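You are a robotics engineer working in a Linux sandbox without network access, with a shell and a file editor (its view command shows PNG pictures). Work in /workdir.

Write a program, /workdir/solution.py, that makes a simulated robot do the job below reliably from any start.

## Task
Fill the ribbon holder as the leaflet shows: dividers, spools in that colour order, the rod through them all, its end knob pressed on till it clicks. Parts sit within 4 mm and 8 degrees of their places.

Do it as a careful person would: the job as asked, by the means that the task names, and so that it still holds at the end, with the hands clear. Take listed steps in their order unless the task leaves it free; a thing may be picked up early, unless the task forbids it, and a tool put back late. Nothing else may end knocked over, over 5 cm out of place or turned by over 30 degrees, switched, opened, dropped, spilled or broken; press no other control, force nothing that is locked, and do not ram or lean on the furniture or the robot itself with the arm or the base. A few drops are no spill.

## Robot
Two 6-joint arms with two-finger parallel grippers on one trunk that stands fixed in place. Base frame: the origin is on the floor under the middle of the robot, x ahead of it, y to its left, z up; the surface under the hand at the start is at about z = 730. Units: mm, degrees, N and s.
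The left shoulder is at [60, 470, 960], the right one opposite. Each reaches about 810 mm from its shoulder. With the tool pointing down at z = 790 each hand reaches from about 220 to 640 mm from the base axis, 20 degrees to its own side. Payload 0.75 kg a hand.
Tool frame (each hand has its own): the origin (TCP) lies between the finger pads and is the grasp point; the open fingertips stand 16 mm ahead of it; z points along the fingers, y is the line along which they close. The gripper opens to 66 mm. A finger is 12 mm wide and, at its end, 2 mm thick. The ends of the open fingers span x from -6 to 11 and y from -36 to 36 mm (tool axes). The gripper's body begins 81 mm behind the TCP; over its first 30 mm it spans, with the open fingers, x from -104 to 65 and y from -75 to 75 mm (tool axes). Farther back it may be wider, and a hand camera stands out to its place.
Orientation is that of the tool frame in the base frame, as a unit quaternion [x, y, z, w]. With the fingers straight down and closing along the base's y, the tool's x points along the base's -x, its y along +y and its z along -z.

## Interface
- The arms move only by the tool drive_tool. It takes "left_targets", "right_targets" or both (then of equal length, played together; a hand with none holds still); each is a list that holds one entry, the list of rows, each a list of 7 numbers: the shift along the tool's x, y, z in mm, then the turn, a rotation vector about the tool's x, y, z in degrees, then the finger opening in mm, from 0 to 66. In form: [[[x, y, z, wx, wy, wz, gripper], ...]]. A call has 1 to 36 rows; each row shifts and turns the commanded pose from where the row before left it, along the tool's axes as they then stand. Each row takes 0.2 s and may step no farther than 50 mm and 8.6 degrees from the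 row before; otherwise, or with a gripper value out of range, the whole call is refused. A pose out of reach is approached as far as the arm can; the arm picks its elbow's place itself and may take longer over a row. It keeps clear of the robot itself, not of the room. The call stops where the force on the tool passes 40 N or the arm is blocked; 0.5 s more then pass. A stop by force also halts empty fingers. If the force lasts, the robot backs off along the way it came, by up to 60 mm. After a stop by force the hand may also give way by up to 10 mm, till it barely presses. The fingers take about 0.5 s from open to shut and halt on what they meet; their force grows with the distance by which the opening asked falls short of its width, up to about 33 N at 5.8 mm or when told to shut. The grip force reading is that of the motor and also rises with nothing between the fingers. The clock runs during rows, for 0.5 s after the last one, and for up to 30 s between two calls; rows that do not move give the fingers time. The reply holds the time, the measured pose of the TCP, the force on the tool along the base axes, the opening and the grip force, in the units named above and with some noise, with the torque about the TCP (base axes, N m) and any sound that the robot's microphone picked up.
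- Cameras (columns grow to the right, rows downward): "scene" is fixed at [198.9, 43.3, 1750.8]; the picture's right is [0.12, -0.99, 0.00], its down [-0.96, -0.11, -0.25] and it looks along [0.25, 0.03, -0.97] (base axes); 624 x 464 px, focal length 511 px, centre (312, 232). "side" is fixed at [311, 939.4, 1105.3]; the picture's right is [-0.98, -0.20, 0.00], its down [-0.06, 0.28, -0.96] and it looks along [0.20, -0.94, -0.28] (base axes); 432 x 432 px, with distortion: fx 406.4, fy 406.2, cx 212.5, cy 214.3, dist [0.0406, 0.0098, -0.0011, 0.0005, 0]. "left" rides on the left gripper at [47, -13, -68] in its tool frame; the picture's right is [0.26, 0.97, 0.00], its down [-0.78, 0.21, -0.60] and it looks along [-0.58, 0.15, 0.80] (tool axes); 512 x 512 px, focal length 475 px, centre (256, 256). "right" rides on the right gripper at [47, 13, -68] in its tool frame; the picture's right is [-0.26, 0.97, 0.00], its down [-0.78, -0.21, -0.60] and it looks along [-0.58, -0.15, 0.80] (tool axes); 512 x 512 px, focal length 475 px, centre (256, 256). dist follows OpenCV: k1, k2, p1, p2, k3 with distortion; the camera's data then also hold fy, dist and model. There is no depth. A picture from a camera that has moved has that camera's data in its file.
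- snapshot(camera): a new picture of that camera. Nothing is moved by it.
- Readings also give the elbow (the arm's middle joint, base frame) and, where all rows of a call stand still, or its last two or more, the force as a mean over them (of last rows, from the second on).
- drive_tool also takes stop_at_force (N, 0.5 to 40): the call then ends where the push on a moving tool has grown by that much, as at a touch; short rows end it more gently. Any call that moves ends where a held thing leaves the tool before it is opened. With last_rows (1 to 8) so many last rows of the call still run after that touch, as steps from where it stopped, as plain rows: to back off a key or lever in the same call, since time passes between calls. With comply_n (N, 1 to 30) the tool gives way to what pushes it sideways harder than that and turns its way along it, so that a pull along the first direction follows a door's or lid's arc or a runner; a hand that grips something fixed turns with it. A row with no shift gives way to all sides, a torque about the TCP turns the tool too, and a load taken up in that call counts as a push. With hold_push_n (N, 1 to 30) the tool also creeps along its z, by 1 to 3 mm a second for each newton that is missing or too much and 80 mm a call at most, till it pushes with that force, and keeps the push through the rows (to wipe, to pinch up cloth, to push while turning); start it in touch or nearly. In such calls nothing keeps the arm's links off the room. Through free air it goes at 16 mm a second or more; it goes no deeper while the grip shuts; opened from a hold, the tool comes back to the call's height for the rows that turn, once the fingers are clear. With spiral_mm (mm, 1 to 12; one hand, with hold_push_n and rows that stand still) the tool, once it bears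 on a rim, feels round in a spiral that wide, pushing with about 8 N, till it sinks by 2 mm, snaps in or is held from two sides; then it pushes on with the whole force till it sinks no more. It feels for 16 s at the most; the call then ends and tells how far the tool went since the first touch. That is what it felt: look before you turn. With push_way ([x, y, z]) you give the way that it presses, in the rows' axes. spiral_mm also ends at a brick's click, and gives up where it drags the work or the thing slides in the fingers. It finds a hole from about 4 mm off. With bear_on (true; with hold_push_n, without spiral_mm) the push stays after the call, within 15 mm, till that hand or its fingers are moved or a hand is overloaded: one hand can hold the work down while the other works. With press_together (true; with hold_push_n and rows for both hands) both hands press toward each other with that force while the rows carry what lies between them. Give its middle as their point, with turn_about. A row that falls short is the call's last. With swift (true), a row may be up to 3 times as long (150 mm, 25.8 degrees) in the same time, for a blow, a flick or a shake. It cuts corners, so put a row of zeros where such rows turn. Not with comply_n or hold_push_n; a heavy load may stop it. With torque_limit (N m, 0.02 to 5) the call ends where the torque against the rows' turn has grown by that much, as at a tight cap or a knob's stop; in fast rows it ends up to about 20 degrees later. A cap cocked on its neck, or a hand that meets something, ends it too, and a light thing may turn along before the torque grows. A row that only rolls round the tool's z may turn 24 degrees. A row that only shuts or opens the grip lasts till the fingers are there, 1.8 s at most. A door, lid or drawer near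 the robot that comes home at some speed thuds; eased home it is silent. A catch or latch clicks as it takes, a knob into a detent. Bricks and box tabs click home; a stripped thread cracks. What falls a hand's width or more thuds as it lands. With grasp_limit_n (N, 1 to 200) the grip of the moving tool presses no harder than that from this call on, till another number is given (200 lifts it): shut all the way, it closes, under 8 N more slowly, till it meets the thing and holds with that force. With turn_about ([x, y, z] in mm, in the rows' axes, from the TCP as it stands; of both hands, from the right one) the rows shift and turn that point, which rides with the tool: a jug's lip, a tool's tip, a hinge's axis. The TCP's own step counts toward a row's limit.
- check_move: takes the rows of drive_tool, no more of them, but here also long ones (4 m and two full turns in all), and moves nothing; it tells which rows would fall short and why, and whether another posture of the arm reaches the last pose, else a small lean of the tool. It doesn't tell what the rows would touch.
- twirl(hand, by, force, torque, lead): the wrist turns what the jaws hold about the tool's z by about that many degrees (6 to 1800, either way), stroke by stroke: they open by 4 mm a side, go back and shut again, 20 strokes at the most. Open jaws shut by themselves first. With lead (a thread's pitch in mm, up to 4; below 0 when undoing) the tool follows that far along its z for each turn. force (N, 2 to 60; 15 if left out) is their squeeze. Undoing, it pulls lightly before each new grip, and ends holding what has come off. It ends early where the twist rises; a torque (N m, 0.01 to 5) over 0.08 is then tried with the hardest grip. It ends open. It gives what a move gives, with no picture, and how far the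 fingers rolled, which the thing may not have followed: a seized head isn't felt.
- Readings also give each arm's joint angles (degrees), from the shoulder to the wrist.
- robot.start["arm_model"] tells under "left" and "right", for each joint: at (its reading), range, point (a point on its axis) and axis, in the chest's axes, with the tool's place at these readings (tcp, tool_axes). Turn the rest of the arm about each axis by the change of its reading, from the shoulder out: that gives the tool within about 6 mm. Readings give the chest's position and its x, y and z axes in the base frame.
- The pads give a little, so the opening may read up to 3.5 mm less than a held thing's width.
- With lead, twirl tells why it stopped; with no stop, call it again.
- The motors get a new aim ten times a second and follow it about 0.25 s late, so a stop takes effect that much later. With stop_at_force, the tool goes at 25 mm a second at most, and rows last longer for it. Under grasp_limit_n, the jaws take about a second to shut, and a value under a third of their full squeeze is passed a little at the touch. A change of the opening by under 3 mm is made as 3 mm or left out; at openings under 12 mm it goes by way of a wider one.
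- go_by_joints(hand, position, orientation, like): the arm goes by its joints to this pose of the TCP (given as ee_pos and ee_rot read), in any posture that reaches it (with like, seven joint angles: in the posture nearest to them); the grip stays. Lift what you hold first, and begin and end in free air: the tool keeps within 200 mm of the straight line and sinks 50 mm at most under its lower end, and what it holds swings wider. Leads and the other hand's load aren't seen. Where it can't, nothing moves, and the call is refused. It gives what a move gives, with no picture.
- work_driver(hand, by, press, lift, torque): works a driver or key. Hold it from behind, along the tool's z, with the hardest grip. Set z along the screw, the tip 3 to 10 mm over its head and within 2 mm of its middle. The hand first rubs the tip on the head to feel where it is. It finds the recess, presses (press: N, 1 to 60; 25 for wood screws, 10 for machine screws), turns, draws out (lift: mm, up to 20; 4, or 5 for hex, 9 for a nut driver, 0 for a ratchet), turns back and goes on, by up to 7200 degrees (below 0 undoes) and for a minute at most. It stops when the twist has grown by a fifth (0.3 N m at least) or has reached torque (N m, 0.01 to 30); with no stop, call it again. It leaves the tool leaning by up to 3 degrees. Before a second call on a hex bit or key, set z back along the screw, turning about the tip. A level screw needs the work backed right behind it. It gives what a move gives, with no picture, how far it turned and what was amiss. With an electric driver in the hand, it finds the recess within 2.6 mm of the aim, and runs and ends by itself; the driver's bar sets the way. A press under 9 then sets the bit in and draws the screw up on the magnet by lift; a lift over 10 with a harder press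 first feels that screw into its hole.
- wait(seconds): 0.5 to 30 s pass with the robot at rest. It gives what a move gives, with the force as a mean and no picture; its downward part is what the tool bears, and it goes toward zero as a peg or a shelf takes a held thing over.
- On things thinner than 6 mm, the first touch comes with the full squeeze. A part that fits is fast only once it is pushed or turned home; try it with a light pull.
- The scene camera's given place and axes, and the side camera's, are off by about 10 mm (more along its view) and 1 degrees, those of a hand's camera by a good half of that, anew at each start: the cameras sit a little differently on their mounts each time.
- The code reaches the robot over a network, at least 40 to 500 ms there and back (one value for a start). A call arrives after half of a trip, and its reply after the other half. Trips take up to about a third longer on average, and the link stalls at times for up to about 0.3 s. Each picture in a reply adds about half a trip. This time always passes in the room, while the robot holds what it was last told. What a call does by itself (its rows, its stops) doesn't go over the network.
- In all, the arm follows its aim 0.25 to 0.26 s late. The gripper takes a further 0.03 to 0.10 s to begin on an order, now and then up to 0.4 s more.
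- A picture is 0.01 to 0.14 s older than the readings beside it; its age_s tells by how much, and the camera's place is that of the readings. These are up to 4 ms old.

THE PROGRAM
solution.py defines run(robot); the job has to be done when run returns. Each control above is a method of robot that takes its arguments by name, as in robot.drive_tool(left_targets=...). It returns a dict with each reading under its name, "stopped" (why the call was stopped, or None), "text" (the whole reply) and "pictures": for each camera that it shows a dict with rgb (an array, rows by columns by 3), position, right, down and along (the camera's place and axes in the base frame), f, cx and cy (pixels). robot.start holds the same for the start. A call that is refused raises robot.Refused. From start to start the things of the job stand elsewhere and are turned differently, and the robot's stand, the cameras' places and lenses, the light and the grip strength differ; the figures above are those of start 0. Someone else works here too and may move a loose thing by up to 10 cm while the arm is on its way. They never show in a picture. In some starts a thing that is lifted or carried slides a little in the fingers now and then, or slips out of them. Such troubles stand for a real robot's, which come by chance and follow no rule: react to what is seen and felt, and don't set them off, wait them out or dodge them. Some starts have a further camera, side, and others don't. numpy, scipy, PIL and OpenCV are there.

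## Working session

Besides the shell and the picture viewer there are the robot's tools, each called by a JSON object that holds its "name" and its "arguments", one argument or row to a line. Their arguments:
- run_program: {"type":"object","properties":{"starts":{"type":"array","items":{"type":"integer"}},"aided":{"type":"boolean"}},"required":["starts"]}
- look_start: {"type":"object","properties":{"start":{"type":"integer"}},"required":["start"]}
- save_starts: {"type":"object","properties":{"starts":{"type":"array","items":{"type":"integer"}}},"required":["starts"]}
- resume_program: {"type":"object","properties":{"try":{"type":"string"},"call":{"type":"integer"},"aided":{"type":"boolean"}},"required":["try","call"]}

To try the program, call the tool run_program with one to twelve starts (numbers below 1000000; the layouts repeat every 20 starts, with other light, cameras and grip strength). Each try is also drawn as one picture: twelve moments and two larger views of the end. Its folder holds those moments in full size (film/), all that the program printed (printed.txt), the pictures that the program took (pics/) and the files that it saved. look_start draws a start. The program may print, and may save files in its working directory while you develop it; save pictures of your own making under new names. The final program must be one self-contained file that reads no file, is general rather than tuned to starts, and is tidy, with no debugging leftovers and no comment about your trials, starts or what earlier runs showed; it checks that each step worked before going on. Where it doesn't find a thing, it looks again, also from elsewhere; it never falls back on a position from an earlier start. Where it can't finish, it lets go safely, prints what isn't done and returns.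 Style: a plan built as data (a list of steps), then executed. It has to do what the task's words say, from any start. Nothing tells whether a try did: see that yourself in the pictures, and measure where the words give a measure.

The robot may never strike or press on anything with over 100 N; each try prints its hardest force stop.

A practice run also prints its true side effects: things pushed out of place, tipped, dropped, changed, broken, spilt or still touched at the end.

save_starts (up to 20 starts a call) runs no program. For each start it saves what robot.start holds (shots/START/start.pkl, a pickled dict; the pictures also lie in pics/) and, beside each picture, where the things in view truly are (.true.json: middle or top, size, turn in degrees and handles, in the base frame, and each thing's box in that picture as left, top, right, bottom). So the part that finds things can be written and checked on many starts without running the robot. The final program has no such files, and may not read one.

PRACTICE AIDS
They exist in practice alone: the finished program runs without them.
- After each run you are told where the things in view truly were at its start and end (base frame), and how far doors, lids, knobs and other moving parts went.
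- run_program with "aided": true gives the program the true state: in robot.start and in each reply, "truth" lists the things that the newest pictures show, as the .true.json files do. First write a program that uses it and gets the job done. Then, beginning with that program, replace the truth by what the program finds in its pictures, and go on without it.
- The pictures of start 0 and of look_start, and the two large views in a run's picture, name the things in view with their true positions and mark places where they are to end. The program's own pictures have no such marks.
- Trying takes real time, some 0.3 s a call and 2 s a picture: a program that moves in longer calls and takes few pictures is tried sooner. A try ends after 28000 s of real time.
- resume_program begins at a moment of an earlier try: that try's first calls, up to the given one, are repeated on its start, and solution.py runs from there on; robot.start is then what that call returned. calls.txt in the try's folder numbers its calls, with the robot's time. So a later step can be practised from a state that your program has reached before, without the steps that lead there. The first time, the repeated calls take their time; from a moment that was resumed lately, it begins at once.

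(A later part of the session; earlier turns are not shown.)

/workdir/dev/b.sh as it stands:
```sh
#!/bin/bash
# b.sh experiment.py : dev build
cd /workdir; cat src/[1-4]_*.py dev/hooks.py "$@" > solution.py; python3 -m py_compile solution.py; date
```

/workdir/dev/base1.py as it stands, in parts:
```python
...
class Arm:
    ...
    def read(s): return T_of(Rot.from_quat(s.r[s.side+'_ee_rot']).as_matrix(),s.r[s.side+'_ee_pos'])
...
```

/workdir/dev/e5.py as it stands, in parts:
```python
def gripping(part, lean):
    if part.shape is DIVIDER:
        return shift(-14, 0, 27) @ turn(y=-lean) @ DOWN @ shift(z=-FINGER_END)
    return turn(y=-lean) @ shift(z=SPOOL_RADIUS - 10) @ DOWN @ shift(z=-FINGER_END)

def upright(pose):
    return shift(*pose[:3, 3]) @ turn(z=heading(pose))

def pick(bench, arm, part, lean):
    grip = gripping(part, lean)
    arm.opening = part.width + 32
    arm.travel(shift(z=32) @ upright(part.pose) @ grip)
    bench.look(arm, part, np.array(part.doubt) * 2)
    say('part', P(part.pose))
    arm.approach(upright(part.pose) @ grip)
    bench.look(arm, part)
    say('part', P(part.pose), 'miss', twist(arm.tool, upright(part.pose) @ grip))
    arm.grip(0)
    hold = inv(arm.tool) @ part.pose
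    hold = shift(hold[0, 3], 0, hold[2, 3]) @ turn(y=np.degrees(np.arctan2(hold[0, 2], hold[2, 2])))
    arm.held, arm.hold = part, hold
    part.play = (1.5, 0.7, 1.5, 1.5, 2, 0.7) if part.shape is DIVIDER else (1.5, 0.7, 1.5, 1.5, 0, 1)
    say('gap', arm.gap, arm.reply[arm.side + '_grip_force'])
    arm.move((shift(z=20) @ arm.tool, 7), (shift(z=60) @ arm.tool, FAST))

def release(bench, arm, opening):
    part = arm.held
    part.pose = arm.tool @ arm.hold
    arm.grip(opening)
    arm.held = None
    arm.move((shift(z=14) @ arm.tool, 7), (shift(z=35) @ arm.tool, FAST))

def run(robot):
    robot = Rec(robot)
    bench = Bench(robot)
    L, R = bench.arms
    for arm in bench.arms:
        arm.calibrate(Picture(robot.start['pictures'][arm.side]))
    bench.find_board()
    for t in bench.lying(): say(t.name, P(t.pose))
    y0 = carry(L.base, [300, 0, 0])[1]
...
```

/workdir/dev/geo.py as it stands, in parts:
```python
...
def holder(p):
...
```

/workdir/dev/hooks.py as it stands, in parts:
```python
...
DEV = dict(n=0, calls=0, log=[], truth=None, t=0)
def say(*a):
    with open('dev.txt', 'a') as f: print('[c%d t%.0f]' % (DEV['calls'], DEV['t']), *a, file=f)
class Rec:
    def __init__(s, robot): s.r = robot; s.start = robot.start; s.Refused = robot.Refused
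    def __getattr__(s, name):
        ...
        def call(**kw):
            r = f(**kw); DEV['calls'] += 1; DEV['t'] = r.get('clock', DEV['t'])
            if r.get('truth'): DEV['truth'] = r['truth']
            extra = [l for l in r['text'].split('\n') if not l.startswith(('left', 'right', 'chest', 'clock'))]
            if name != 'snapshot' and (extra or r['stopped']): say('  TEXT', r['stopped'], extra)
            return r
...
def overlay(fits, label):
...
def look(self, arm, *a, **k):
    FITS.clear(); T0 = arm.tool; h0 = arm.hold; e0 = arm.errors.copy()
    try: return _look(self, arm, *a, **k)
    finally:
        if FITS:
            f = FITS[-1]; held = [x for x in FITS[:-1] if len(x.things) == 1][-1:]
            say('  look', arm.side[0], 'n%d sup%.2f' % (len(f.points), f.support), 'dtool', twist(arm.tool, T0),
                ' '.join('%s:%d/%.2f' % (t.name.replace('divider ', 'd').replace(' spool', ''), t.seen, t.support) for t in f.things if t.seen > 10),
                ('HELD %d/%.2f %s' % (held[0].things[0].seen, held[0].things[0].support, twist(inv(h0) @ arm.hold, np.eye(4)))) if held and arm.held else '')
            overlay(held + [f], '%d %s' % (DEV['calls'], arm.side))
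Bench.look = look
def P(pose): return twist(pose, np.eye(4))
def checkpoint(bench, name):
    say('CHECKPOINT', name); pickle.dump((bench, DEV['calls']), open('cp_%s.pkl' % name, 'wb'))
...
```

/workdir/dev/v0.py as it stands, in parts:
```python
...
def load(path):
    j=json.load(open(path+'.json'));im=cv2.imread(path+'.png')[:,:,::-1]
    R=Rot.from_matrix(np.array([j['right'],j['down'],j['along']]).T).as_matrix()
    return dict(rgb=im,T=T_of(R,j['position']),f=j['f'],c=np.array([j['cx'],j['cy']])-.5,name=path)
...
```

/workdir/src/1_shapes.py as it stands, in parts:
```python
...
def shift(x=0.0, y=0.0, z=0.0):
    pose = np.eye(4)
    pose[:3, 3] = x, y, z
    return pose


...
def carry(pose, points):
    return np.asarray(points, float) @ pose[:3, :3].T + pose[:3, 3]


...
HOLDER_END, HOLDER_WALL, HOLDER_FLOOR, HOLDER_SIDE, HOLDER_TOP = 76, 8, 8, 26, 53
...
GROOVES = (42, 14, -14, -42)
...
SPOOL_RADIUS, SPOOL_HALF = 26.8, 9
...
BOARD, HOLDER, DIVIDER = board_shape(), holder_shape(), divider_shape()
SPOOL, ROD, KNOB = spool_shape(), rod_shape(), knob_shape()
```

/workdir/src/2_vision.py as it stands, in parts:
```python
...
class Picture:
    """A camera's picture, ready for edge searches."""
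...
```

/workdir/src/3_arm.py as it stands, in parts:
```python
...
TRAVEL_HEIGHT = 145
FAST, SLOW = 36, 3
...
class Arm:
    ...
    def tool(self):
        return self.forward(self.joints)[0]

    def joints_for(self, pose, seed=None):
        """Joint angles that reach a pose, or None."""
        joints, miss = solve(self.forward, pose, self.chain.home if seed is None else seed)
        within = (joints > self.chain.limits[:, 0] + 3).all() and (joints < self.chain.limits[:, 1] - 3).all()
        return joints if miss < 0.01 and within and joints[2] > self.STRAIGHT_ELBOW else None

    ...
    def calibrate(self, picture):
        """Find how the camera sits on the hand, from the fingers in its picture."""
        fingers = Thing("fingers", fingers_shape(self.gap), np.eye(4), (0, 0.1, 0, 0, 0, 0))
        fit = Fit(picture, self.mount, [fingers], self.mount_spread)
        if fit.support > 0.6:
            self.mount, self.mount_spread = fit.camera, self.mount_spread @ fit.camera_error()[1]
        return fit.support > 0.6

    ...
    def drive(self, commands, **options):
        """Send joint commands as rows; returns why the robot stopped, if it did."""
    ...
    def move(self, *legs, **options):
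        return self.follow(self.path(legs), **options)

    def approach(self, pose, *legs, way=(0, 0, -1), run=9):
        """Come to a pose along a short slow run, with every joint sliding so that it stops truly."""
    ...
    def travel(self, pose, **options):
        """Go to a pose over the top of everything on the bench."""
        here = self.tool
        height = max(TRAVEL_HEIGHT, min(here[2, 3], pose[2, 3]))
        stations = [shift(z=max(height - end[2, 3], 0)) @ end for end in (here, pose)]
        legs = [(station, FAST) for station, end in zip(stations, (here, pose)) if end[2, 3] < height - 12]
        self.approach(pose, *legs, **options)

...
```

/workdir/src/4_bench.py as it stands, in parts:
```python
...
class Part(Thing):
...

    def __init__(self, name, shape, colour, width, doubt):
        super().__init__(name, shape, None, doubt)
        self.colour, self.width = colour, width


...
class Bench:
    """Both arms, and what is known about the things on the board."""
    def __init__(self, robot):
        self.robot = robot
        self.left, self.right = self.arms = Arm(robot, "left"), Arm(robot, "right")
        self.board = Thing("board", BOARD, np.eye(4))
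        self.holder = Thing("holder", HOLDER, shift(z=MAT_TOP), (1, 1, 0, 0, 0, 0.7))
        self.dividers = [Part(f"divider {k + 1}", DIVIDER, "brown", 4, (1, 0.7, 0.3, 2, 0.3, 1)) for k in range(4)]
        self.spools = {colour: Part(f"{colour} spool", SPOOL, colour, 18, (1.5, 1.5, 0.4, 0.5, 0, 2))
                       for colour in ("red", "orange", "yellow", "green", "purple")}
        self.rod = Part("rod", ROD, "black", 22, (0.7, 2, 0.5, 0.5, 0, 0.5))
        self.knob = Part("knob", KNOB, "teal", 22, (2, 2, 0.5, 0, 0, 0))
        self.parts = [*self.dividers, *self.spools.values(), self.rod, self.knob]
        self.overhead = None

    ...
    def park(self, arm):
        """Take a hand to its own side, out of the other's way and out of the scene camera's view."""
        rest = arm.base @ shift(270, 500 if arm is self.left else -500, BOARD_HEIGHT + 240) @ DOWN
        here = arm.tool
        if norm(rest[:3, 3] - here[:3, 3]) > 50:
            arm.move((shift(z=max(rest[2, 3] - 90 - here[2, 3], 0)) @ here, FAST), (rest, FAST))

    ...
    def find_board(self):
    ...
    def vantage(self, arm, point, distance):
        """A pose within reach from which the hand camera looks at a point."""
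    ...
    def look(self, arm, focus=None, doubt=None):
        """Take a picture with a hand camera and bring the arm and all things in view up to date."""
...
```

{"name": "run_program", "arguments": {
  "starts": [0,7,2],
  "aided": true
}}

```text
start 0: the program ran to its end; ended at 177 s after 76 calls; force stops 0; side effects: none; picture: runs/008_start0/film.png
truly, at the start (base frame, mm): ribbon spool middle [380.0, -25.0, 765.0], turned 0.0 degrees; ribbon spool middle [380.0, -181.0, 765.0], turned 0.0 degrees; ribbon spool middle [380.0, -129.0, 765.0], turned 0.0 degrees; ribbon spool middle [380.0, 27.0, 765.0], turned 0.0 degrees; ribbon spool middle [380.0, -77.0, 765.0], turned 0.0 degrees; divider middle [530.0, -68.0, 759.0], turned -90.0 degrees; divider middle [530.0, -108.0, 759.0], turned -90.0 degrees; divider middle [530.0, -148.0, 759.0], turned -90.0 degrees; divider middle [530.0, -188.0, 759.0], turned -90.0 degrees; spool rod middle [360.0, 324.0, 757.0], turned -179.0 degrees; end knob middle [346.0, 133.0, 748.0], turned 7.0 degrees; ribbon work board middle [450.0, 122.0, 744.0], turned -90.0 degrees; ribbon holder middle [490.0, 122.0, 767.0], turned -90.0 degrees
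truly, at the end (base frame, mm): ribbon spool middle [380.0, -25.0, 765.0], turned 0.0 degrees; ribbon spool middle [380.0, -181.0, 765.0], turned 0.0 degrees; ribbon spool middle [380.0, -129.0, 765.0], turned 0.0 degrees; ribbon spool middle [380.0, 27.0, 765.0], turned 0.0 degrees; ribbon spool middle [380.0, -77.0, 765.0], turned 0.0 degrees; divider middle [530.0, -68.0, 759.0], turned -90.0 degrees; divider middle [530.0, -108.0, 759.0], turned -90.0 degrees; divider middle [530.0, -148.0, 759.0], turned -90.0 degrees; divider middle [530.0, -188.0, 759.0], turned -90.0 degrees; spool rod middle [360.0, 324.0, 757.0], turned -179.0 degrees; end knob middle [346.0, 133.0, 748.0], turned 7.0 degrees; leaf pane middle [446.0, 608.0, 739.0], turned 0.0 degrees; leaf pane middle [444.0, 692.0, 739.0], turned -94.0 degrees; leaf pane middle [552.0, 596.0, 739.0], turned 144.0 degrees; leaf pane middle [545.0, 674.0, 739.0], turned 38.0 degrees

start 7: the program ran to its end; ended at 184 s after 76 calls; force stops 0; side effects: none; picture: runs/008_start7/film.png
truly, at the start (base frame, mm): ribbon spool middle [380.0, -25.0, 765.0], turned 0.0 degrees; ribbon spool middle [380.0, -181.0, 765.0], turned 0.0 degrees; ribbon spool middle [380.0, -129.0, 765.0], turned 0.0 degrees; ribbon spool middle [380.0, 27.0, 765.0], turned 0.0 degrees; ribbon spool middle [380.0, -77.0, 765.0], turned 0.0 degrees; divider middle [530.0, -68.0, 759.0], turned -90.0 degrees; divider middle [530.0, -108.0, 759.0], turned -90.0 degrees; divider middle [530.0, -148.0, 759.0], turned -90.0 degrees; divider middle [530.0, -188.0, 759.0], turned -90.0 degrees; spool rod middle [360.0, 324.0, 757.0], turned -179.0 degrees; end knob middle [374.0, 146.0, 748.0], turned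 86.0 degrees; ribbon holder middle [490.0, 122.0, 767.0], turned -90.0 degrees; ribbon work board middle [450.0, 122.0, 744.0], turned -90.0 degrees
truly, at the end (base frame, mm): ribbon spool middle [380.0, -25.0, 765.0], turned 0.0 degrees; ribbon spool middle [380.0, -181.0, 765.0], turned 0.0 degrees; ribbon spool middle [380.0, -129.0, 765.0], turned 0.0 degrees; ribbon spool middle [380.0, 27.0, 765.0], turned 0.0 degrees; ribbon spool middle [380.0, -77.0, 765.0], turned 0.0 degrees; divider middle [530.0, -68.0, 759.0], turned -90.0 degrees; divider middle [530.0, -108.0, 759.0], turned -90.0 degrees; divider middle [530.0, -148.0, 759.0], turned -90.0 degrees; divider middle [530.0, -188.0, 759.0], turned -90.0 degrees; spool rod middle [360.0, 324.0, 757.0], turned -179.0 degrees; end knob middle [374.0, 146.0, 748.0], turned 86.0 degrees; leaf pane middle [446.0, 608.0, 739.0], turned 0.0 degrees; leaf pane middle [552.0, 596.0, 739.0], turned 144.0 degrees; leaf pane middle [545.0, 674.0, 739.0], turned 38.0 degrees

start 2: the program ran to its end; ended at 182 s after 76 calls; force stops 0; side effects: none; picture: runs/008_start2/film.png
truly, at the start (base frame, mm): ribbon spool middle [380.0, -25.0, 765.0], turned 0.0 degrees; ribbon spool middle [380.0, -181.0, 765.0], turned 0.0 degrees; ribbon spool middle [380.0, -129.0, 765.0], turned 0.0 degrees; ribbon spool middle [380.0, 27.0, 765.0], turned 0.0 degrees; ribbon spool middle [380.0, -77.0, 765.0], turned 0.0 degrees; divider middle [530.0, -68.0, 759.0], turned -90.0 degrees; divider middle [530.0, -108.0, 759.0], turned -90.0 degrees; divider middle [530.0, -148.0, 759.0], turned -90.0 degrees; divider middle [530.0, -188.0, 759.0], turned -90.0 degrees; spool rod middle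 [360.0, 324.0, 757.0], turned -179.0 degrees; end knob middle [407.0, 85.0, 748.0], turned 68.0 degrees; ribbon work board middle [450.0, 122.0, 744.0], turned -90.0 degrees; ribbon holder middle [490.0, 122.0, 767.0], turned -90.0 degrees
truly, at the end (base frame, mm): ribbon spool middle [380.0, -25.0, 765.0], turned 0.0 degrees; ribbon spool middle [380.0, -181.0, 765.0], turned 0.0 degrees; ribbon spool middle [380.0, -129.0, 765.0], turned 0.0 degrees; ribbon spool middle [380.0, 27.0, 765.0], turned 0.0 degrees; ribbon spool middle [380.0, -77.0, 765.0], turned 0.0 degrees; divider middle [530.0, -68.0, 759.0], turned -90.0 degrees; divider middle [530.0, -108.0, 759.0], turned -90.0 degrees; divider middle [530.0, -148.0, 759.0], turned -90.0 degrees; divider middle [530.0, -188.0, 759.0], turned -90.0 degrees; spool rod middle [360.0, 324.0, 757.0], turned -179.0 degrees; end knob middle [407.0, 85.0, 748.0], turned 68.0 degrees; leaf pane middle [446.0, 608.0, 739.0], turned 0.0 degrees; leaf pane middle [444.0, 692.0, 739.0], turned -94.0 degrees; leaf pane middle [552.0, 596.0, 739.0], turned 144.0 degrees; leaf pane middle [545.0, 674.0, 739.0], turned 38.0 degrees
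```

```bash
cd /workdir && cat > tmp/t.py <<'E'
import pickle,numpy as np,glob
np.set_printoptions(suppress=True,linewidth=220,precision=2)
for d in sorted(glob.glob('runs/008*')):
  O=pickle.load(open(d+'/out.pkl','rb'))
  for side in('left','right'):
    S=[o for o in O if o['side']==side]
    m=np.array([o['miss'] for o in S]);k=np.array([o['k'] for o in S])
    print(d,side,'rms first',np.sqrt((m[k==0]**2).mean(0))[:3],'later',np.sqrt((m[k>0]**2).mean(0))[:3])
    tau=np.array([o['J'].T@(o['F']*[1,1,1,1000*np.pi/180,1000*np.pi/180,1000*np.pi/180]) for o in S])*180/np.pi/1000
    e=np.array([o['q']-o['cmd'] for o in S])
    print('  K Nm/deg',np.array([np.polyfit(e[:,j],tau[:,j],1)[0] for j in range(6)]),'corr',np.array([np.corrcoef(e[:,j],tau[:,j])[0,1] for j in range(6)]))
    if d.endswith('t0'):
      for o in S[:20]:print('  ',o['k'],o['ways'].astype(int),o['q']-o['cmd'],o['q']-o['want'],o['miss'][:3],o['J'][2,1:3])
E
python3 tmp/t.py
```

```text
runs/008_start0 left rms first [1.55 1.17 0.99] later [0.74 1.02 1.01]
  K Nm/deg [ 0.26  0.73 -0.18  0.05  0.36 -0.02] corr [ 0.22  0.24 -0.07  0.25  0.25 -0.2 ]
   0 [ 1  1  1 -1 -1  1] [-0.22 -0.08 -1.08  0.04  0.75 -0.01] [ 0.01  0.37 -0.74 -0.41  0.48  0.33] [ 1.93 -1.    0.54] [-9.1  -5.15]
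   1 [-1  1  1  1 -1  1] [ 0.12 -0.37 -0.34 -0.31  0.37 -0.2 ] [ 0.07 -0.09  0.34 -0.33 -0.12 -0.  ] [-0.19  1.13 -0.74] [-9.13 -5.16]
   2 [-1  1  1  1 -1  1] [ 0.28 -0.35 -0.31 -0.7   0.34  0.24] [ 0.2  -0.03  0.21 -0.57 -0.1   0.44] [-0.27  0.45 -0.5 ] [-9.12 -5.16]
   3 [ 1  1  1  1 -1  1] [-0.11 -0.23 -0.61 -0.37  0.48  0.05] [ 0.07  0.1  -0.18  0.02  0.09  0.05] [-0.37 -0.72 -0.03] [-9.07 -5.15]
   0 [-1  1  1  1 -1  1] [ 0.06 -0.43 -0.    0.47 -0.1  -0.2 ] [-0.12 -0.14  0.51  0.85 -0.54 -0.22] [-1.58 -0.73 -1.42] [-9.16 -5.33]
   1 [ 1  1  1 -1 -1  1] [-0.22 -0.21 -0.72  0.76  0.44 -0.25] [-0.05  0.15 -0.44  0.5   0.25 -0.17] [ 0.28 -1.5   0.68] [-9.24 -5.36]
   2 [ 1  1  1 -1 -1  1] [-0.2  -0.46  0.16  0.74 -0.21 -0.11] [-0.01 -0.17  0.64  0.26 -0.51  0.05] [-1.62  0.23 -1.7 ] [-9.17 -5.33]
   3 [-1  1  1 -1 -1 -1] [ 0.16 -0.33 -0.49  0.44  0.5  -0.  ] [ 0.04  0.03 -0.3  -0.16  0.43 -0.04] [0.22 0.09 1.22] [-9.19 -5.35]
   0 [ 1  1  1 -1 -1  1] [-0.18 -0.04 -0.75  0.34  0.5  -0.22] [ 0.    0.31 -0.42 -0.19  0.23 -0.08] [ 0.93 -0.05 -0.75] [-10.14  -5.7 ]
   1 [ 1  1  1  1 -1  1] [ 0.09  0.07 -0.69 -0.28  0.72  0.3 ] [ 0.27  0.28 -0.18 -0.34  0.35  0.48] [-1.56 -0.66 -1.82] [-10.1   -5.68]
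   2 [-1  1  1  1 -1  1] [ 0.12 -0.09 -0.62 -0.01  0.39 -0.38] [-0.06 -0.01 -0.03  0.08 -0.14 -0.42] [ 0.6  -0.2   0.26] [-10.15  -5.72]
   3 [-1  1  1 -1 -1  1] [ 0.09 -0.33 -0.24  0.24  0.06 -0.1 ] [-0.06 -0.24  0.37 -0.16 -0.41  0.05] [0.74 0.62 0.7 ] [-10.13  -5.72]
   0 [-1  1  1  1 -1 -1] [ 0.02 -0.31 -0.27  0.83  0.2  -0.67] [-0.11 -0.11  0.17  0.91 -0.08 -0.7 ] [-1.04 -1.67 -0.06] [-5.3 -4. ]
   1 [-1  1  1 -1 -1  1] [ 0.32 -0.32 -0.28  1.05  0.14 -0.25] [ 0.24 -0.08  0.08  0.58 -0.1  -0.02] [-0.67 -2.75  0.08] [-5.31 -4.04]
   2 [ 1  1  1 -1 -1  1] [-0.07 -0.27 -0.21  1.16 -0.01 -0.3 ] [-0.01  0.01  0.12  0.44 -0.2  -0.06] [-0.36 -1.06 -0.54] [-5.37 -4.04]
   3 [-1  1  1 -1 -1 -1] [ 0.17 -0.3  -0.36  1.21  0.17 -0.5 ] [-0.02 -0.03 -0.08  0.29  0.06 -0.2 ] [ 0.24 -0.77  0.48] [-5.36 -4.04]
   0 [ 1  1  1 -1 -1  1] [-0.05 -0.35 -0.37  0.14  0.35  0.4 ] [ 0.02 -0.06 -0.06 -0.92  0.22  0.69] [1.61 1.58 1.6 ] [-9.83 -5.87]
   1 [-1  1  1 -1 -1  1] [ 0.01 -0.34 -0.55  0.55  0.32 -0.51] [-0.17 -0.02 -0.21 -0.1   0.08 -0.52] [1.88 0.95 1.49] [-9.94 -5.92]
   2 [ 1  1  1 -1 -1  1] [-0.2  -0.43 -0.17  0.19  0.01 -0.05] [-0.12 -0.1   0.26 -0.41 -0.26  0.17] [1.15 1.61 0.07] [-9.87 -5.89]
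   3 [-1  1  1 -1 -1  1] [ 0.11 -0.44 -0.32  0.35  0.39  0.1 ] [ 0.03 -0.07 -0.01 -0.06  0.24  0.24] [-0.37  0.44  0.57] [-9.87 -5.88]
runs/008_start0 right rms first [1.33 1.49 2.33] later [0.82 0.99 1.76]
  K Nm/deg [-0.15  0.06  1.14  0.07 -0.5  -0.04] corr [-0.09  0.03  0.44  0.35 -0.2  -0.22]
   0 [ 1  1  1 -1 -1  1] [-0.31  0.07 -1.13  0.34  0.93 -0.14] [-0.1   0.51 -0.58 -0.11  0.39  0.13] [ 1.48 -0.04 -1.86] [-9.52 -5.26]
   1 [ 1  1  1  1 -1  1] [-0.04  0.22 -1.05 -0.2   0.86  0.21] [ 0.22  0.43 -0.23 -0.26  0.14  0.43] [-1.09  0.61 -2.71] [-9.46 -5.23]
   2 [-1  1  1  1 -1  1] [ 0.32  0.15 -0.9  -0.67  0.51  0.1 ] [ 0.22  0.17  0.02 -0.62 -0.27  0.12] [ 0.14  0.78 -1.3 ] [-9.44 -5.24]
   3 [-1  1  1  1 -1  1] [ 0.03 -0.29 -0.32 -0.29  0.02 -0.31] [-0.17 -0.35  0.59  0.04 -0.64 -0.34] [ 1.12 -0.78  0.34] [-9.45 -5.27]
   0 [-1  1  1 -1 -1  1] [ 0.15  0.19 -0.96  0.42  0.53 -0.06] [ 0.03  0.29 -0.31  0.15  0.16  0.06] [-0.23  0.75 -1.45] [-10.61  -6.06]
   1 [-1  1  1 -1 -1  1] [ 0.09  0.67 -1.19  0.73  0.82 -0.56] [-0.04  0.64 -0.4   0.39  0.37 -0.46] [-0.76 -0.18 -5.01] [-10.57  -6.02]
   2 [ 1  1  1 -1 -1  1] [-0.21  0.39 -0.92  0.57  0.72 -0.15] [-0.06  0.07  0.04  0.06  0.11  0.15] [-0.14 -0.9  -1.16] [-10.56  -6.03]
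   3 [ 1  1  1 -1 -1  1] [-0.09  0.19 -0.21  0.35  0.26  0.1 ] [ 0.09 -0.16  0.74 -0.19 -0.4   0.34] [-1.63 -0.78 -2.3 ] [-10.5   -6.01]
   0 [-1  1  1 -1 -1  1] [-0.   -0.27 -0.03  0.78  0.13 -0.57] [-0.12 -0.55  0.59  0.33 -0.35 -0.49] [-0.94 -0.81  1.93] [-9.34 -5.56]
   1 [-1  1  1 -1 -1  1] [ 0.04 -0.29 -0.31  0.83  0.25 -0.45] [-0.03 -0.33  0.04  0.23 -0.07 -0.15] [0.19 0.65 2.81] [-9.38 -5.58]
   2 [-1  1  1 -1 -1  1] [ 0.38 -0.27 -0.31  0.46  0.23 -0.28] [ 0.33 -0.16  0.02 -0.25 -0.06  0.09] [-0.89  2.29  1.53] [-9.38 -5.57]
   3 [-1  1  1  1 -1  1] [ 0.2  -0.24 -0.56  0.12  0.45  0.16] [-0.01 -0.06 -0.24  0.33  0.18  0.49] [0.12 1.05 1.6 ] [-9.36 -5.58]
   0 [ 1  1  1 -1 -1  1] [-0.19 -0.25 -0.33  0.4   0.39 -0.28] [-0.08 -0.04  0.1  -0.24  0.04 -0.17] [ 0.57 -1.36 -0.09] [-8.12 -4.94]
   1 [-1  1  1  1 -1  1] [ 0.22 -0.23 -0.77 -0.17  0.53 -0.38] [ 0.03 -0.   -0.39 -0.08  0.16 -0.2 ] [1.15 1.36 1.95] [-8.21 -5.03]
   2 [ 1  1  1  1 -1  1] [-0.19 -0.57 -0.31 -0.13  0.36 -0.44] [-0.05 -0.34  0.25  0.01 -0.07 -0.17] [-0.15 -0.76  1.57] [-8.17 -4.99]
   3 [ 1  1  1  1 -1  1] [-0.24 -0.38 -0.35 -0.2   0.41 -0.26] [-0.07  0.    0.09 -0.07  0.01  0.08] [ 0.25 -0.97 -0.45] [-8.13 -4.97]
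   0 [ 1  1  1 -1 -1  1] [-0.15  0.1  -1.09 -0.16  0.74 -0.1 ] [ 0.04  0.48 -0.69 -0.67  0.34  0.21] [ 2.29  0.67 -0.65] [-9.53 -5.27]
   1 [-1  1  1  1 -1  1] [ 0.24 -0.03 -0.8  -0.49  0.46  0.15] [ 0.05  0.13 -0.08 -0.23 -0.1   0.37] [ 0.44  0.45 -0.69] [-9.49 -5.26]
   2 [-1  1  1  1 -1  1] [ 0.27 -0.06 -1.09 -0.37  0.89 -0.39] [ 0.06  0.05 -0.34 -0.    0.37 -0.34] [-0.29  0.48  1.2 ] [-9.47 -5.25]
   3 [ 1  1  1  1 -1  1] [-0.08 -0.3  -0.14 -0.49  0.11 -0.22] [ 0.08 -0.22  0.76 -0.13 -0.57 -0.02] [-0.96 -1.03 -1.71] [-9.49 -5.25]
runs/008_start2 left rms first [1.29 1.08 0.71] later [0.95 0.85 1.2 ]
  K Nm/deg [ 0.86  1.11  0.19  0.06  0.24 -0.02] corr [ 0.53  0.3   0.05  0.27  0.12 -0.21]
runs/008_start2 right rms first [0.62 0.82 2.  ] later [0.85 0.84 1.25]
  K Nm/deg [ 0.26  0.29  0.66  0.03  0.02 -0.06] corr [ 0.21  0.08  0.2   0.13  0.01 -0.41]
runs/008_start7 left rms first [1.18 1.32 0.96] later [0.7  0.67 1.02]
  K Nm/deg [ 0.57  0.84  0.39  0.09  0.17 -0.07] corr [ 0.39  0.25  0.13  0.42  0.13 -0.57]
runs/008_start7 right rms first [1.04 0.91 1.39] later [0.67 0.6  1.47]
  K Nm/deg [ 0.27  0.42 -0.    0.13  0.3  -0.11] corr [ 0.29  0.18 -0.    0.52  0.16 -0.48]
```

```bash
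cd /workdir && python3 - <<'E'
s=open('dev/hooks.py').read()
s=s[:s.index('def checkpoint')]+'''def things_of(b): return [b.holder] + b.parts
def checkpoint(bench, name):
    say('CHECKPOINT', name)
    th = things_of(bench)
    arms = [{k: (th.index(v) if k == 'held' and v is not None else v) for k, v in a.__dict__.items() if k not in ('robot', 'chain')} for a in bench.arms]
    plain = lambda d: {k: v for k, v in d.items() if isinstance(v, (np.ndarray, int, float, str, tuple, bool, type(None))) and not (isinstance(v, tuple) and v and isinstance(v[0], Arm))}
    pickle.dump(dict(start=DEV['start'], arms=arms, things=[plain(t.__dict__) for t in th], bench=plain(bench.__dict__), calls=DEV['calls']), open('cp_%s.pkl' % name, 'wb'))
def restore(robot, path):
    d = pickle.load(open(path, 'rb')); robot.start = DEV['start'] = d['start']; DEV['calls'] = d['calls']
    bench = Bench(robot); th = things_of(bench)
    for a, x in zip(bench.arms, d['arms']):
        a.__dict__.update(x); a.held = None if x['held'] is None else th[x['held']]
    for t, x in zip(th, d['things']): t.__dict__.update({k: v for k, v in x.items() if k not in ('doubt', 'play')})
    bench.__dict__.update(d['bench'])
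    return bench
'''
s=s.replace("s.r = robot; s.start = robot.start;","s.r = robot; s.start = DEV['start'] = robot.start;")
s=s.replace("            overlay(held + [f], '%d %s' % (DEV['calls'], arm.side))","""            overlay(held + [f], '%d %s' % (DEV['calls'], arm.side))
            if DEV.get('keep'): pickle.dump(dict(shot=DEV['shot'], side=arm.side, mount=arm.mount, gap=arm.gap, fits=[dict(camera=x.camera, things=[(t.name, t.pose, t.seen, t.support) for t in x.things]) for x in held + [f]]), open('k%03d.pkl' % DEV['calls'], 'wb'))""")
s=s.replace("            if r.get('truth')","            if name == 'snapshot': DEV['shot'] = r['pictures'][kw['camera']]\n            if r.get('truth')")
open('dev/hooks.py','w').write(s)
s=open('src/4_bench.py').read()
s=s.replace("""    def __init__(self, name, shape, colour, width, doubt):
        super().__init__(name, shape, None, doubt)
        self.colour, self.width = colour, width""","""    def __init__(self, name, shape, colour, width, doubt, play):
        super().__init__(name, shape, None, doubt)
        self.colour, self.width, self.play = colour, width, play""")
s=s.replace('''4, (1, 0.7, 0.3, 2, 0.3, 1)) for k in range(4)]''','''4, (1, 0.7, 0.3, 2, 0.3, 1),
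                              (1.2, 0.5, 1.2, 1, 1.5, 0.5)) for k in range(4)]''')
s=s.replace('''(1.5, 1.5, 0.4, 0.5, 0, 2))''','''(1.5, 1.5, 0.4, 0.5, 0, 2),
                                    (1.5, 0.7, 1.5, 1.5, 0, 1))''')
s=s.replace("(0.7, 2, 0.5, 0.5, 0, 0.5))","(0.7, 2, 0.5, 0.5, 0, 0.5), (0.5, 1.5, 1.5, 2, 0, 1))")
s=s.replace("(2, 2, 0.5, 0, 0, 0))","(2, 2, 0.5, 0, 0, 0), (1.5, 1.5, 1.5, 3, 3, 0))")
open('src/4_bench.py','w').write(s)
s=open('dev/e5.py').read()
s=s[:s.index('def run(robot)')].replace("    part.play = (1.5, 0.7, 1.5, 1.5, 2, 0.7) if part.shape is DIVIDER else (1.5, 0.7, 1.5, 1.5, 0, 1)\n","")
s+='''
def lean_for(arm, part, poses):
    for elbow in (50, 32):
        for lean in (10, 15, 20, 25, 30, 35):
            tools = [p @ gripping(part, lean) for p in poses]
            js = [arm.joints_for(shift(z=z) @ t) for t in tools for z in (0, TRAVEL_HEIGHT - t[2, 3])]
            if all(j is not None and j[2] > elbow for j in js): return lean

def begin(robot):
    bench = Bench(robot)
    L, R = bench.arms
    for arm in bench.arms:
        arm.calibrate(Picture(robot.start['pictures'][arm.side]))
    bench.find_board()
    bench.spot = shift(-178, carry(L.base, [300, 0, 0])[1])
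    L.travel(bench.vantage(L, np.array([-20, 0, 0.]), 280)); bench.look(L); bench.park(L)
    R.travel(bench.vantage(R, np.array([-50, -200, 0.]), 280)); bench.look(R)
    R.travel(shift(z=20) @ bench.spot @ gripping(bench.dividers[0], 10)); bench.look(R)
    return bench

def relay(bench, part):
    R = bench.right; spot = bench.spot @ shift(z=SPOOL_RADIUS if part.shape is SPOOL else 0)
    pick(bench, R, part, lean_for(R, part, [part.pose, spot]))
    R.travel(shift(z=10) @ spot @ inv(R.hold)); bench.look(R); say('over', P(R.tool @ R.hold), R.force)
    R.move((shift(z=-1) @ spot @ inv(R.hold), 2.5), free=False); say('down', P(R.tool @ R.hold), R.force)
    release(bench, R, part.width + 36)
    part.pose = upright(shift(z=spot[2, 3] - part.pose[2, 3]) @ part.pose)
    bench.look(R, part); say('stands', P(part.pose))
    bench.park(R)
'''
open('dev/common.py','w').write(s)
E
cat > dev/e7.py <<'E'

def run(robot):
    robot = Rec(robot); DEV['keep'] = 1
    bench = begin(robot); L, R = bench.arms
    for part, gy in zip(bench.dividers, GROOVES):
        relay(bench, part)
        pick(bench, L, part, lean_for(L, part, [part.pose, shift(0, gy, 9)]))
        goal = lambda z: bench.holder.pose @ shift(0, gy, HOLDER_FLOOR + z) @ inv(L.hold)
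        where = lambda: P(inv(bench.holder.pose @ shift(0, gy, HOLDER_FLOOR)) @ L.tool @ L.hold)
        L.travel(goal(28)); bench.look(L); say('over', where(), L.force)
        L.approach(goal(22), run=6); bench.look(L); say('over', where(), L.force)
        checkpoint(bench, 'over%d' % gy)
        if gy > 0:
            L.drive([L.command] * 2, hold_push_n=3, spiral_mm=3, push_way=(L.tool[:3, :3].T @ [0, 0, -1]).tolist())
            say('spiral', where(), L.force); bench.look(L); say('seen', where(), P(bench.holder.pose))
            L.drive([L.joints + .3, L.joints + .6], stop_at_force=.5)
        else:
            legs = [(goal(17), 3)] + [(shift(x, y) @ goal(z), 9) for x, y, z in [(0, 1.5, 16), (0, -1.5, 15), (.8, 2, 14.5), (.8, -2, 14), (-.8, 2, 13.5), (-.8, -2, 13), (0, 0, 13)]]
            L.move(*legs, free=False)
            say('wiggle', where(), L.force); bench.look(L); say('seen', where(), P(bench.holder.pose))
            if where()[2] < 16: L.move((goal(0), 3), free=False); say('in', where(), L.force)
        release(bench, L, 16)
        L.opening = 50; L.move((shift(-20, 0, 20) @ L.tool, FAST))
        bench.look(L, part); say('final', P(inv(bench.holder.pose) @ part.pose), P(bench.holder.pose))
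        bench.park(L)
    checkpoint(bench, 'dividers')
E
dev/b.sh dev/common.py dev/e7.py
```

```text
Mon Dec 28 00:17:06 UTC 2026
```

{"name": "run_program", "arguments": {
  "starts": [0,12],
  "aided": true
}}

```text
start 0: the program ran to its end; ended at 254 s after 132 calls; force stops 0; side effects: none; picture: runs/009_start0/film.png
truly, at the start (base frame, mm): ribbon spool middle [380.0, -25.0, 765.0], turned 0.0 degrees; ribbon spool middle [380.0, -181.0, 765.0], turned 0.0 degrees; ribbon spool middle [380.0, -129.0, 765.0], turned 0.0 degrees; ribbon spool middle [380.0, 27.0, 765.0], turned 0.0 degrees; ribbon spool middle [380.0, -77.0, 765.0], turned 0.0 degrees; divider middle [530.0, -68.0, 759.0], turned -90.0 degrees; divider middle [530.0, -108.0, 759.0], turned -90.0 degrees; divider middle [530.0, -148.0, 759.0], turned -90.0 degrees; divider middle [530.0, -188.0, 759.0], turned -90.0 degrees; spool rod middle [360.0, 324.0, 757.0], turned -179.0 degrees; end knob middle [346.0, 133.0, 748.0], turned 7.0 degrees; ribbon work board middle [450.0, 122.0, 744.0], turned -90.0 degrees; ribbon holder middle [490.0, 122.0, 767.0], turned -90.0 degrees
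truly, at the end (base frame, mm): ribbon spool middle [380.0, -25.0, 765.0], turned 0.0 degrees; ribbon spool middle [380.0, -181.0, 765.0], turned 0.0 degrees; ribbon spool middle [380.0, -129.0, 765.0], turned 0.0 degrees; ribbon spool middle [380.0, 27.0, 765.0], turned 0.0 degrees; ribbon spool middle [380.0, -77.0, 765.0], turned 0.0 degrees; divider middle [484.0, 160.0, 778.0], turned -95.0 degrees; divider middle [488.0, 134.0, 769.0], turned -90.0 degrees; divider middle [487.0, 102.0, 778.0], turned -90.0 degrees; divider middle [487.0, 72.0, 778.0], turned -90.0 degrees; spool rod middle [360.0, 324.0, 757.0], turned -179.0 degrees; end knob middle [346.0, 133.0, 748.0], turned 8.0 degrees; leaf pane middle [446.0, 608.0, 739.0], turned 0.0 degrees; leaf pane middle [444.0, 692.0, 739.0], turned -94.0 degrees; leaf pane middle [552.0, 596.0, 739.0], turned 144.0 degrees; leaf pane middle [545.0, 674.0, 739.0], turned 38.0 degrees

start 12: the program ran to its end; ended at 261 s after 132 calls; force stops 0; side effects: none; picture: runs/009_start12/film.png
truly, at the start (base frame, mm): ribbon spool middle [380.0, 25.0, 765.0], turned 0.0 degrees; ribbon spool middle [380.0, -131.0, 765.0], turned 0.0 degrees; ribbon spool middle [380.0, -79.0, 765.0], turned 0.0 degrees; ribbon spool middle [380.0, 77.0, 765.0], turned 0.0 degrees; ribbon spool middle [380.0, -27.0, 765.0], turned 0.0 degrees; divider middle [530.0, -18.0, 759.0], turned -90.0 degrees; divider middle [530.0, -58.0, 759.0], turned -90.0 degrees; divider middle [530.0, -98.0, 759.0], turned -90.0 degrees; divider middle [530.0, -138.0, 759.0], turned -90.0 degrees; spool rod middle [360.0, 374.0, 757.0], turned -179.0 degrees; end knob middle [402.0, 276.0, 748.0], turned -127.0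 degrees; ribbon work board middle [450.0, 172.0, 744.0], turned -90.0 degrees; ribbon holder middle [490.0, 172.0, 767.0], turned -90.0 degrees
truly, at the end (base frame, mm): ribbon spool middle [380.0, 25.0, 766.0], turned 0.0 degrees; ribbon spool middle [380.0, -131.0, 766.0], turned 0.0 degrees; ribbon spool middle [380.0, -79.0, 766.0], turned 0.0 degrees; ribbon spool middle [380.0, 77.0, 766.0], turned 0.0 degrees; ribbon spool middle [380.0, -27.0, 766.0], turned 0.0 degrees; divider middle [487.0, 216.0, 761.0], turned -1.0 degrees; divider middle [492.0, 201.0, 765.0], turned -37.0 degrees; divider middle [491.0, 171.0, 763.0], turned -35.0 degrees; divider middle [496.0, 134.0, 762.0], turned -133.0 degrees; spool rod middle [360.0, 374.0, 757.0], turned -179.0 degrees; end knob middle [402.0, 276.0, 748.0], turned -127.0 degrees; leaf pane middle [446.0, 658.0, 739.0], turned 0.0 degrees; leaf pane middle [444.0, 742.0, 739.0], turned -94.0 degrees; leaf pane middle [552.0, 646.0, 739.0], turned 144.0 degrees; ribbon work board middle [450.0, 172.0, 744.0], turned -90.0 degrees
```

```bash
cd /workdir; for r in runs/009*; do echo $r; grep -v -e ' look ' -e '] part' -e gap $r/dev.txt; done
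```

```text
runs/009_start0
[c18 t36] over [-176.4 -102.8   13.7   -0.    -0.7    0.2] [-0.1  1.6  2.2]
[c19 t38] down [-176.4 -104.     2.9   -0.1   -0.4    0. ] [-1.3  0.2  8.9]
[c22 t40] stands [-174.9 -104.2    0.2    0.4    0.1    0. ]
[c31 t59] over [-0.9 -6.  29.7  0.5  0.6  0.4] [0.2 0.1 2.8]
[c33 t61] over [-3.1 -2.2 22.4  0.1 -0.9 -0.5] [-2.4  0.1  1.8]
[c33 t61] CHECKPOINT over42
[c34 t79]   TEXT None ['the left tool went since the first touch: [-0.1, -0.6, -2.1]']
[c34 t79] spiral [-2.8 -3.  18.8  0.1 -1.5 -3.1] [-0.3  2.1  6.2]
[c35 t79] seen [-4.5 -2.7 18.6  0.1 -0.5 -4. ] [ 1.1 -0.3  1.   0.   0.   0.2]
[c36 t80]   TEXT stopped in row 2 (left hand): the force on the tool changed by as much as was asked; the commanded pose now lies on the row's line, as far along as the tool got ["stopped in row 2 (left hand): the force on the tool changed by as much as was asked; the commanded pose now lies on the row's line, as far along as the tool got"]
[c40 t83] final [-2.3 39.  26.6 -0.  -0.6 -4.3] [-0.3 -0.3  1.   0.   0.   0.3]
[c49 t101] over [-176.9 -106.2   13.6   -0.3    0.2   -0.1] [ 0.  -0.4  2.5]
[c50 t103] down [-175.4 -106.6    3.9   -0.5   -0.3   -0.2] [-2.7 -6.7  9.6]
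[c53 t106] stands [-172.8 -106.9    0.4    0.1    0.     0.6]
[c62 t124] over [-4.7 -2.  29.8  0.1  1.3  0.3] [ 1.4 -0.6  3. ]
[c64 t126] over [-2.6 -1.3 22.6 -0.2  0.3 -0.3] [-2.5  1.8  1.9]
[c64 t126] CHECKPOINT over14
[c65 t146]   TEXT None ['the left tool went since the first touch: [-1.8, -0.3, -0.6]']
[c65 t146] spiral [-3.3 -1.3  2.  -0.4 -0.2 -0.8] [ 2.7 -3.5  6.3]
[c66 t146] seen [-1.7 -0.3  2.2 -0.6  0.  -0.3] [ 0.9 -1.2  1.   0.   0.  -0.1]
[c67 t147]   TEXT stopped in row 1 (left hand): the force on the tool changed by as much as was asked; the commanded pose now lies on the row's line, as far along as the tool got ["stopped in row 1 (left hand): the force on the tool changed by as much as was asked; the commanded pose now lies on the row's line, as far along as the tool got"]
[c71 t150] final [-1.7 13.8 10.1 -0.2  0.1 -0. ] [-1.4 -0.9  1.   0.   0.  -0.3]
[c80 t168] over [-177.8 -106.9   10.    -0.5    0.1   -0.2] [-3.2 -8.   0.9]
[c81 t170] down [-175.6 -105.2    3.7   -0.    -0.3   -0.1] [-1.  -2.1  8.6]
[c84 t172] stands [-174.6 -104.9    0.1    0.2    0.     0.1]
[c93 t191] over [ 0.1 -2.3 31.5  1.1 -1.8  0. ] [ 1.  -0.1  2.1]
[c95 t193] over [-3.6 -4.6 23.1 -0.5  0.2 -0.2] [-0.8  0.6  2.2]
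[c95 t193] CHECKPOINT over-14
[c96 t196] wiggle [-1.7 -3.4 20.1 -0.4 -0.1 -0.3] [-2.2  2.   2. ]
[c97 t196] seen [-2.4 -3.6 21.1 -0.3 -0.1 -0.6] [ 0.2 -1.   1.   0.   0.  -0.6]
[c101 t200] final [ -0.7 -16.8  29.1  -0.3  -0.1  -0.6] [-1.5 -1.8  1.   0.   0.  -0.5]
[c110 t218] over [-177.6 -104.7   10.8   -0.4    1.     0.4] [-0.7 -3.   1.5]
[c111 t220] down [-178.9 -102.5    3.2    0.3   -0.3    0. ] [ 0.1  1.9 12.2]
[c114 t222] stands [-178.  -103.     0.1   -0.1   -0.    -0.5]
[c123 t241] over [-1.2 -2.6 32.  -0.1 -0.5  0.5] [ 1.6 -0.8  2.3]
[c125 t243] over [-4.2 -4.1 22.1  0.1 -0.7 -0.3] [-4.4  5.1  1.4]
[c125 t243] CHECKPOINT over-42
[c126 t246] wiggle [-1.  -6.7 21.9 -0.5 -0.4 -0.2] [ 0.8 -0.2  2.8]
[c127 t246] seen [-1.7 -5.9 23.2  0.1 -1.4 -0.4] [-0.1 -2.1  1.   0.   0.   0.2]
[c131 t250] final [ -0.9 -47.6  31.2   0.1  -1.4  -0.1] [-0.8 -2.4  1.   0.   0.  -0.1]
[c132 t254] CHECKPOINT dividers
runs/009_start12
[c18 t37] over [-176.1 -182.7   13.9    0.7    1.3    0.5] [-0.4  3.1  3.1]
[c19 t39] down [-175.6 -181.9    4.4    0.2   -0.3    0.4] [-2.2 -7.3  6.5]
[c22 t41] stands [-173.5 -182.3    0.5   -0.4    0.3    0.2]
[c31 t61] over [ 0.2 -1.8 28.5 -0.4 -1.1 -0.1] [-0.4  0.2  2. ]
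[c33 t63] over [-0.9 -2.6 22.7 -0.4 -0.1 -0.1] [ 0.1 -1.1  2.8]
[c33 t63] CHECKPOINT over42
[c34 t80]   TEXT None ['the left tool went since the first touch: [-5.6, -10.1, -1.4]']
[c34 t80] spiral [ -6.3 -13.2  19.2  -0.1  -0.2  -0.3] [ 4.8 -0.4  4.9]
[c35 t80] seen [-10.  -11.   20.6   1.4   1.    0.9] [ 1.6 -0.9  1.   0.   0.  -1.2]
[c36 t82]   TEXT stopped in row 1 (left hand): the force on the tool changed by as much as was asked; the commanded pose now lies on the row's line, as far along as the tool got ["stopped in row 1 (left hand): the force on the tool changed by as much as was asked; the commanded pose now lies on the row's line, as far along as the tool got"]
[c40 t85] final [-10.3  31.4  28.6   1.4   0.9   1.6] [ 2.  -1.4  1.   0.   0.  -1.4]
[c49 t103] over [-172.6 -182.4   12.4   -0.5   -0.3    0.1] [0.1 2.  3. ]
[c50 t105] down [-174.7 -183.1    1.    -0.1   -0.6    0.7] [1.1 3.7 7.5]
[c53 t108] stands [-174.2 -183.8    0.1   -0.3    0.1    0.8]
[c62 t127] over [-1.2 -3.4 30.8  0.2 -0.4 -0.7] [-0.5  0.6  2.2]
[c64 t129] over [-1.4 -2.2 23.  -0.4 -0.  -0.2] [-0.7  1.   2.5]
[c64 t129] CHECKPOINT over14
[c65 t147]   TEXT None ['the left tool went since the first touch: [-0.1, 1.6, -2.7]']
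[c65 t147] spiral [-1.  -1.  17.2 -0.5 -0.6  1. ] [-1.2  2.4  4.6]
[c66 t147] seen [-3.5 -0.1 14.9 -0.   3.7  0.5] [ 1.8 -0.7  1.   0.   0.  -0.6]
[c67 t149]   TEXT stopped in row 2 (left hand): the force on the tool changed by as much as was asked; the commanded pose now lies on the row's line, as far along as the tool got ["stopped in row 2 (left hand): the force on the tool changed by as much as was asked; the commanded pose now lies on the row's line, as far along as the tool got"]
[c71 t152] final [-5.4 13.8 22.4  0.4  3.7  0.3] [ 3.  -1.6  1.   0.   0.  -1. ]
[c80 t170] over [-176.8 -183.2   13.1    0.7    0.2    0.2] [1.2 1.2 2.2]
[c81 t173] down [-175.5 -180.1    3.2    0.5   -0.3    0.2] [-2.3 -5.   4. ]
[c84 t175] stands [-172.8 -181.2    0.4   -0.     0.1    0.3]
[c93 t195] over [-0.5 -4.5 32.8 -0.5 -1.6 -0.5] [ 1.2 -0.8  3. ]
[c95 t197] over [-1.4 -2.  23.   0.1 -0.4 -0.3] [ 1.2 -1.4  2. ]
[c95 t197] CHECKPOINT over-14
[c96 t201] wiggle [-0.3 -5.  21.2 -0.6 -0.4 -0.4] [-1.6  0.1  1.4]
[c97 t201] seen [-1.7 -3.2 22.4  0.  -1.1 -0.4] [ 3.9 -0.5  1.   0.   0.  -1. ]
[c101 t205] final [ -2.3 -15.8  30.4   0.   -1.1  -0.1] [ 4.5 -2.   1.   0.   0.  -1.3]
[c110 t223] over [-176.8 -185.5   12.5    0.1   -0.8    0.2] [1.4 2.6 3.3]
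[c111 t225] down [-174.2 -181.5    4.1    0.3   -0.8    0.3] [ -6.  -11.8   9.3]
[c114 t228] stands [-172.4 -182.5    0.2    0.1    0.1    0.2]
[c123 t247] over [-1.1 -5.9 32.8 -0.3 -1.2 -1. ] [ 0.5 -1.3  2.8]
[c125 t250] over [-0.9 -2.6 22.8 -0.1 -0.6 -0. ] [ 0.3 -2.3  2.2]
[c125 t250] CHECKPOINT over-42
[c126 t253] wiggle [ 1.3 -4.4 21.9 -0.7 -0.7 -0.2] [ 4.1 -5.   2.8]
[c127 t253] seen [ 1.1 -3.6 23.2  0.1 -1.5 -0. ] [ 5.  -2.2  1.   0.   0.  -1.1]
[c131 t257] final [  1.1 -45.6  31.2   0.1  -1.5  -0. ] [ 5.  -2.2  1.   0.   0.  -1.1]
[c132 t261] CHECKPOINT dividers
```

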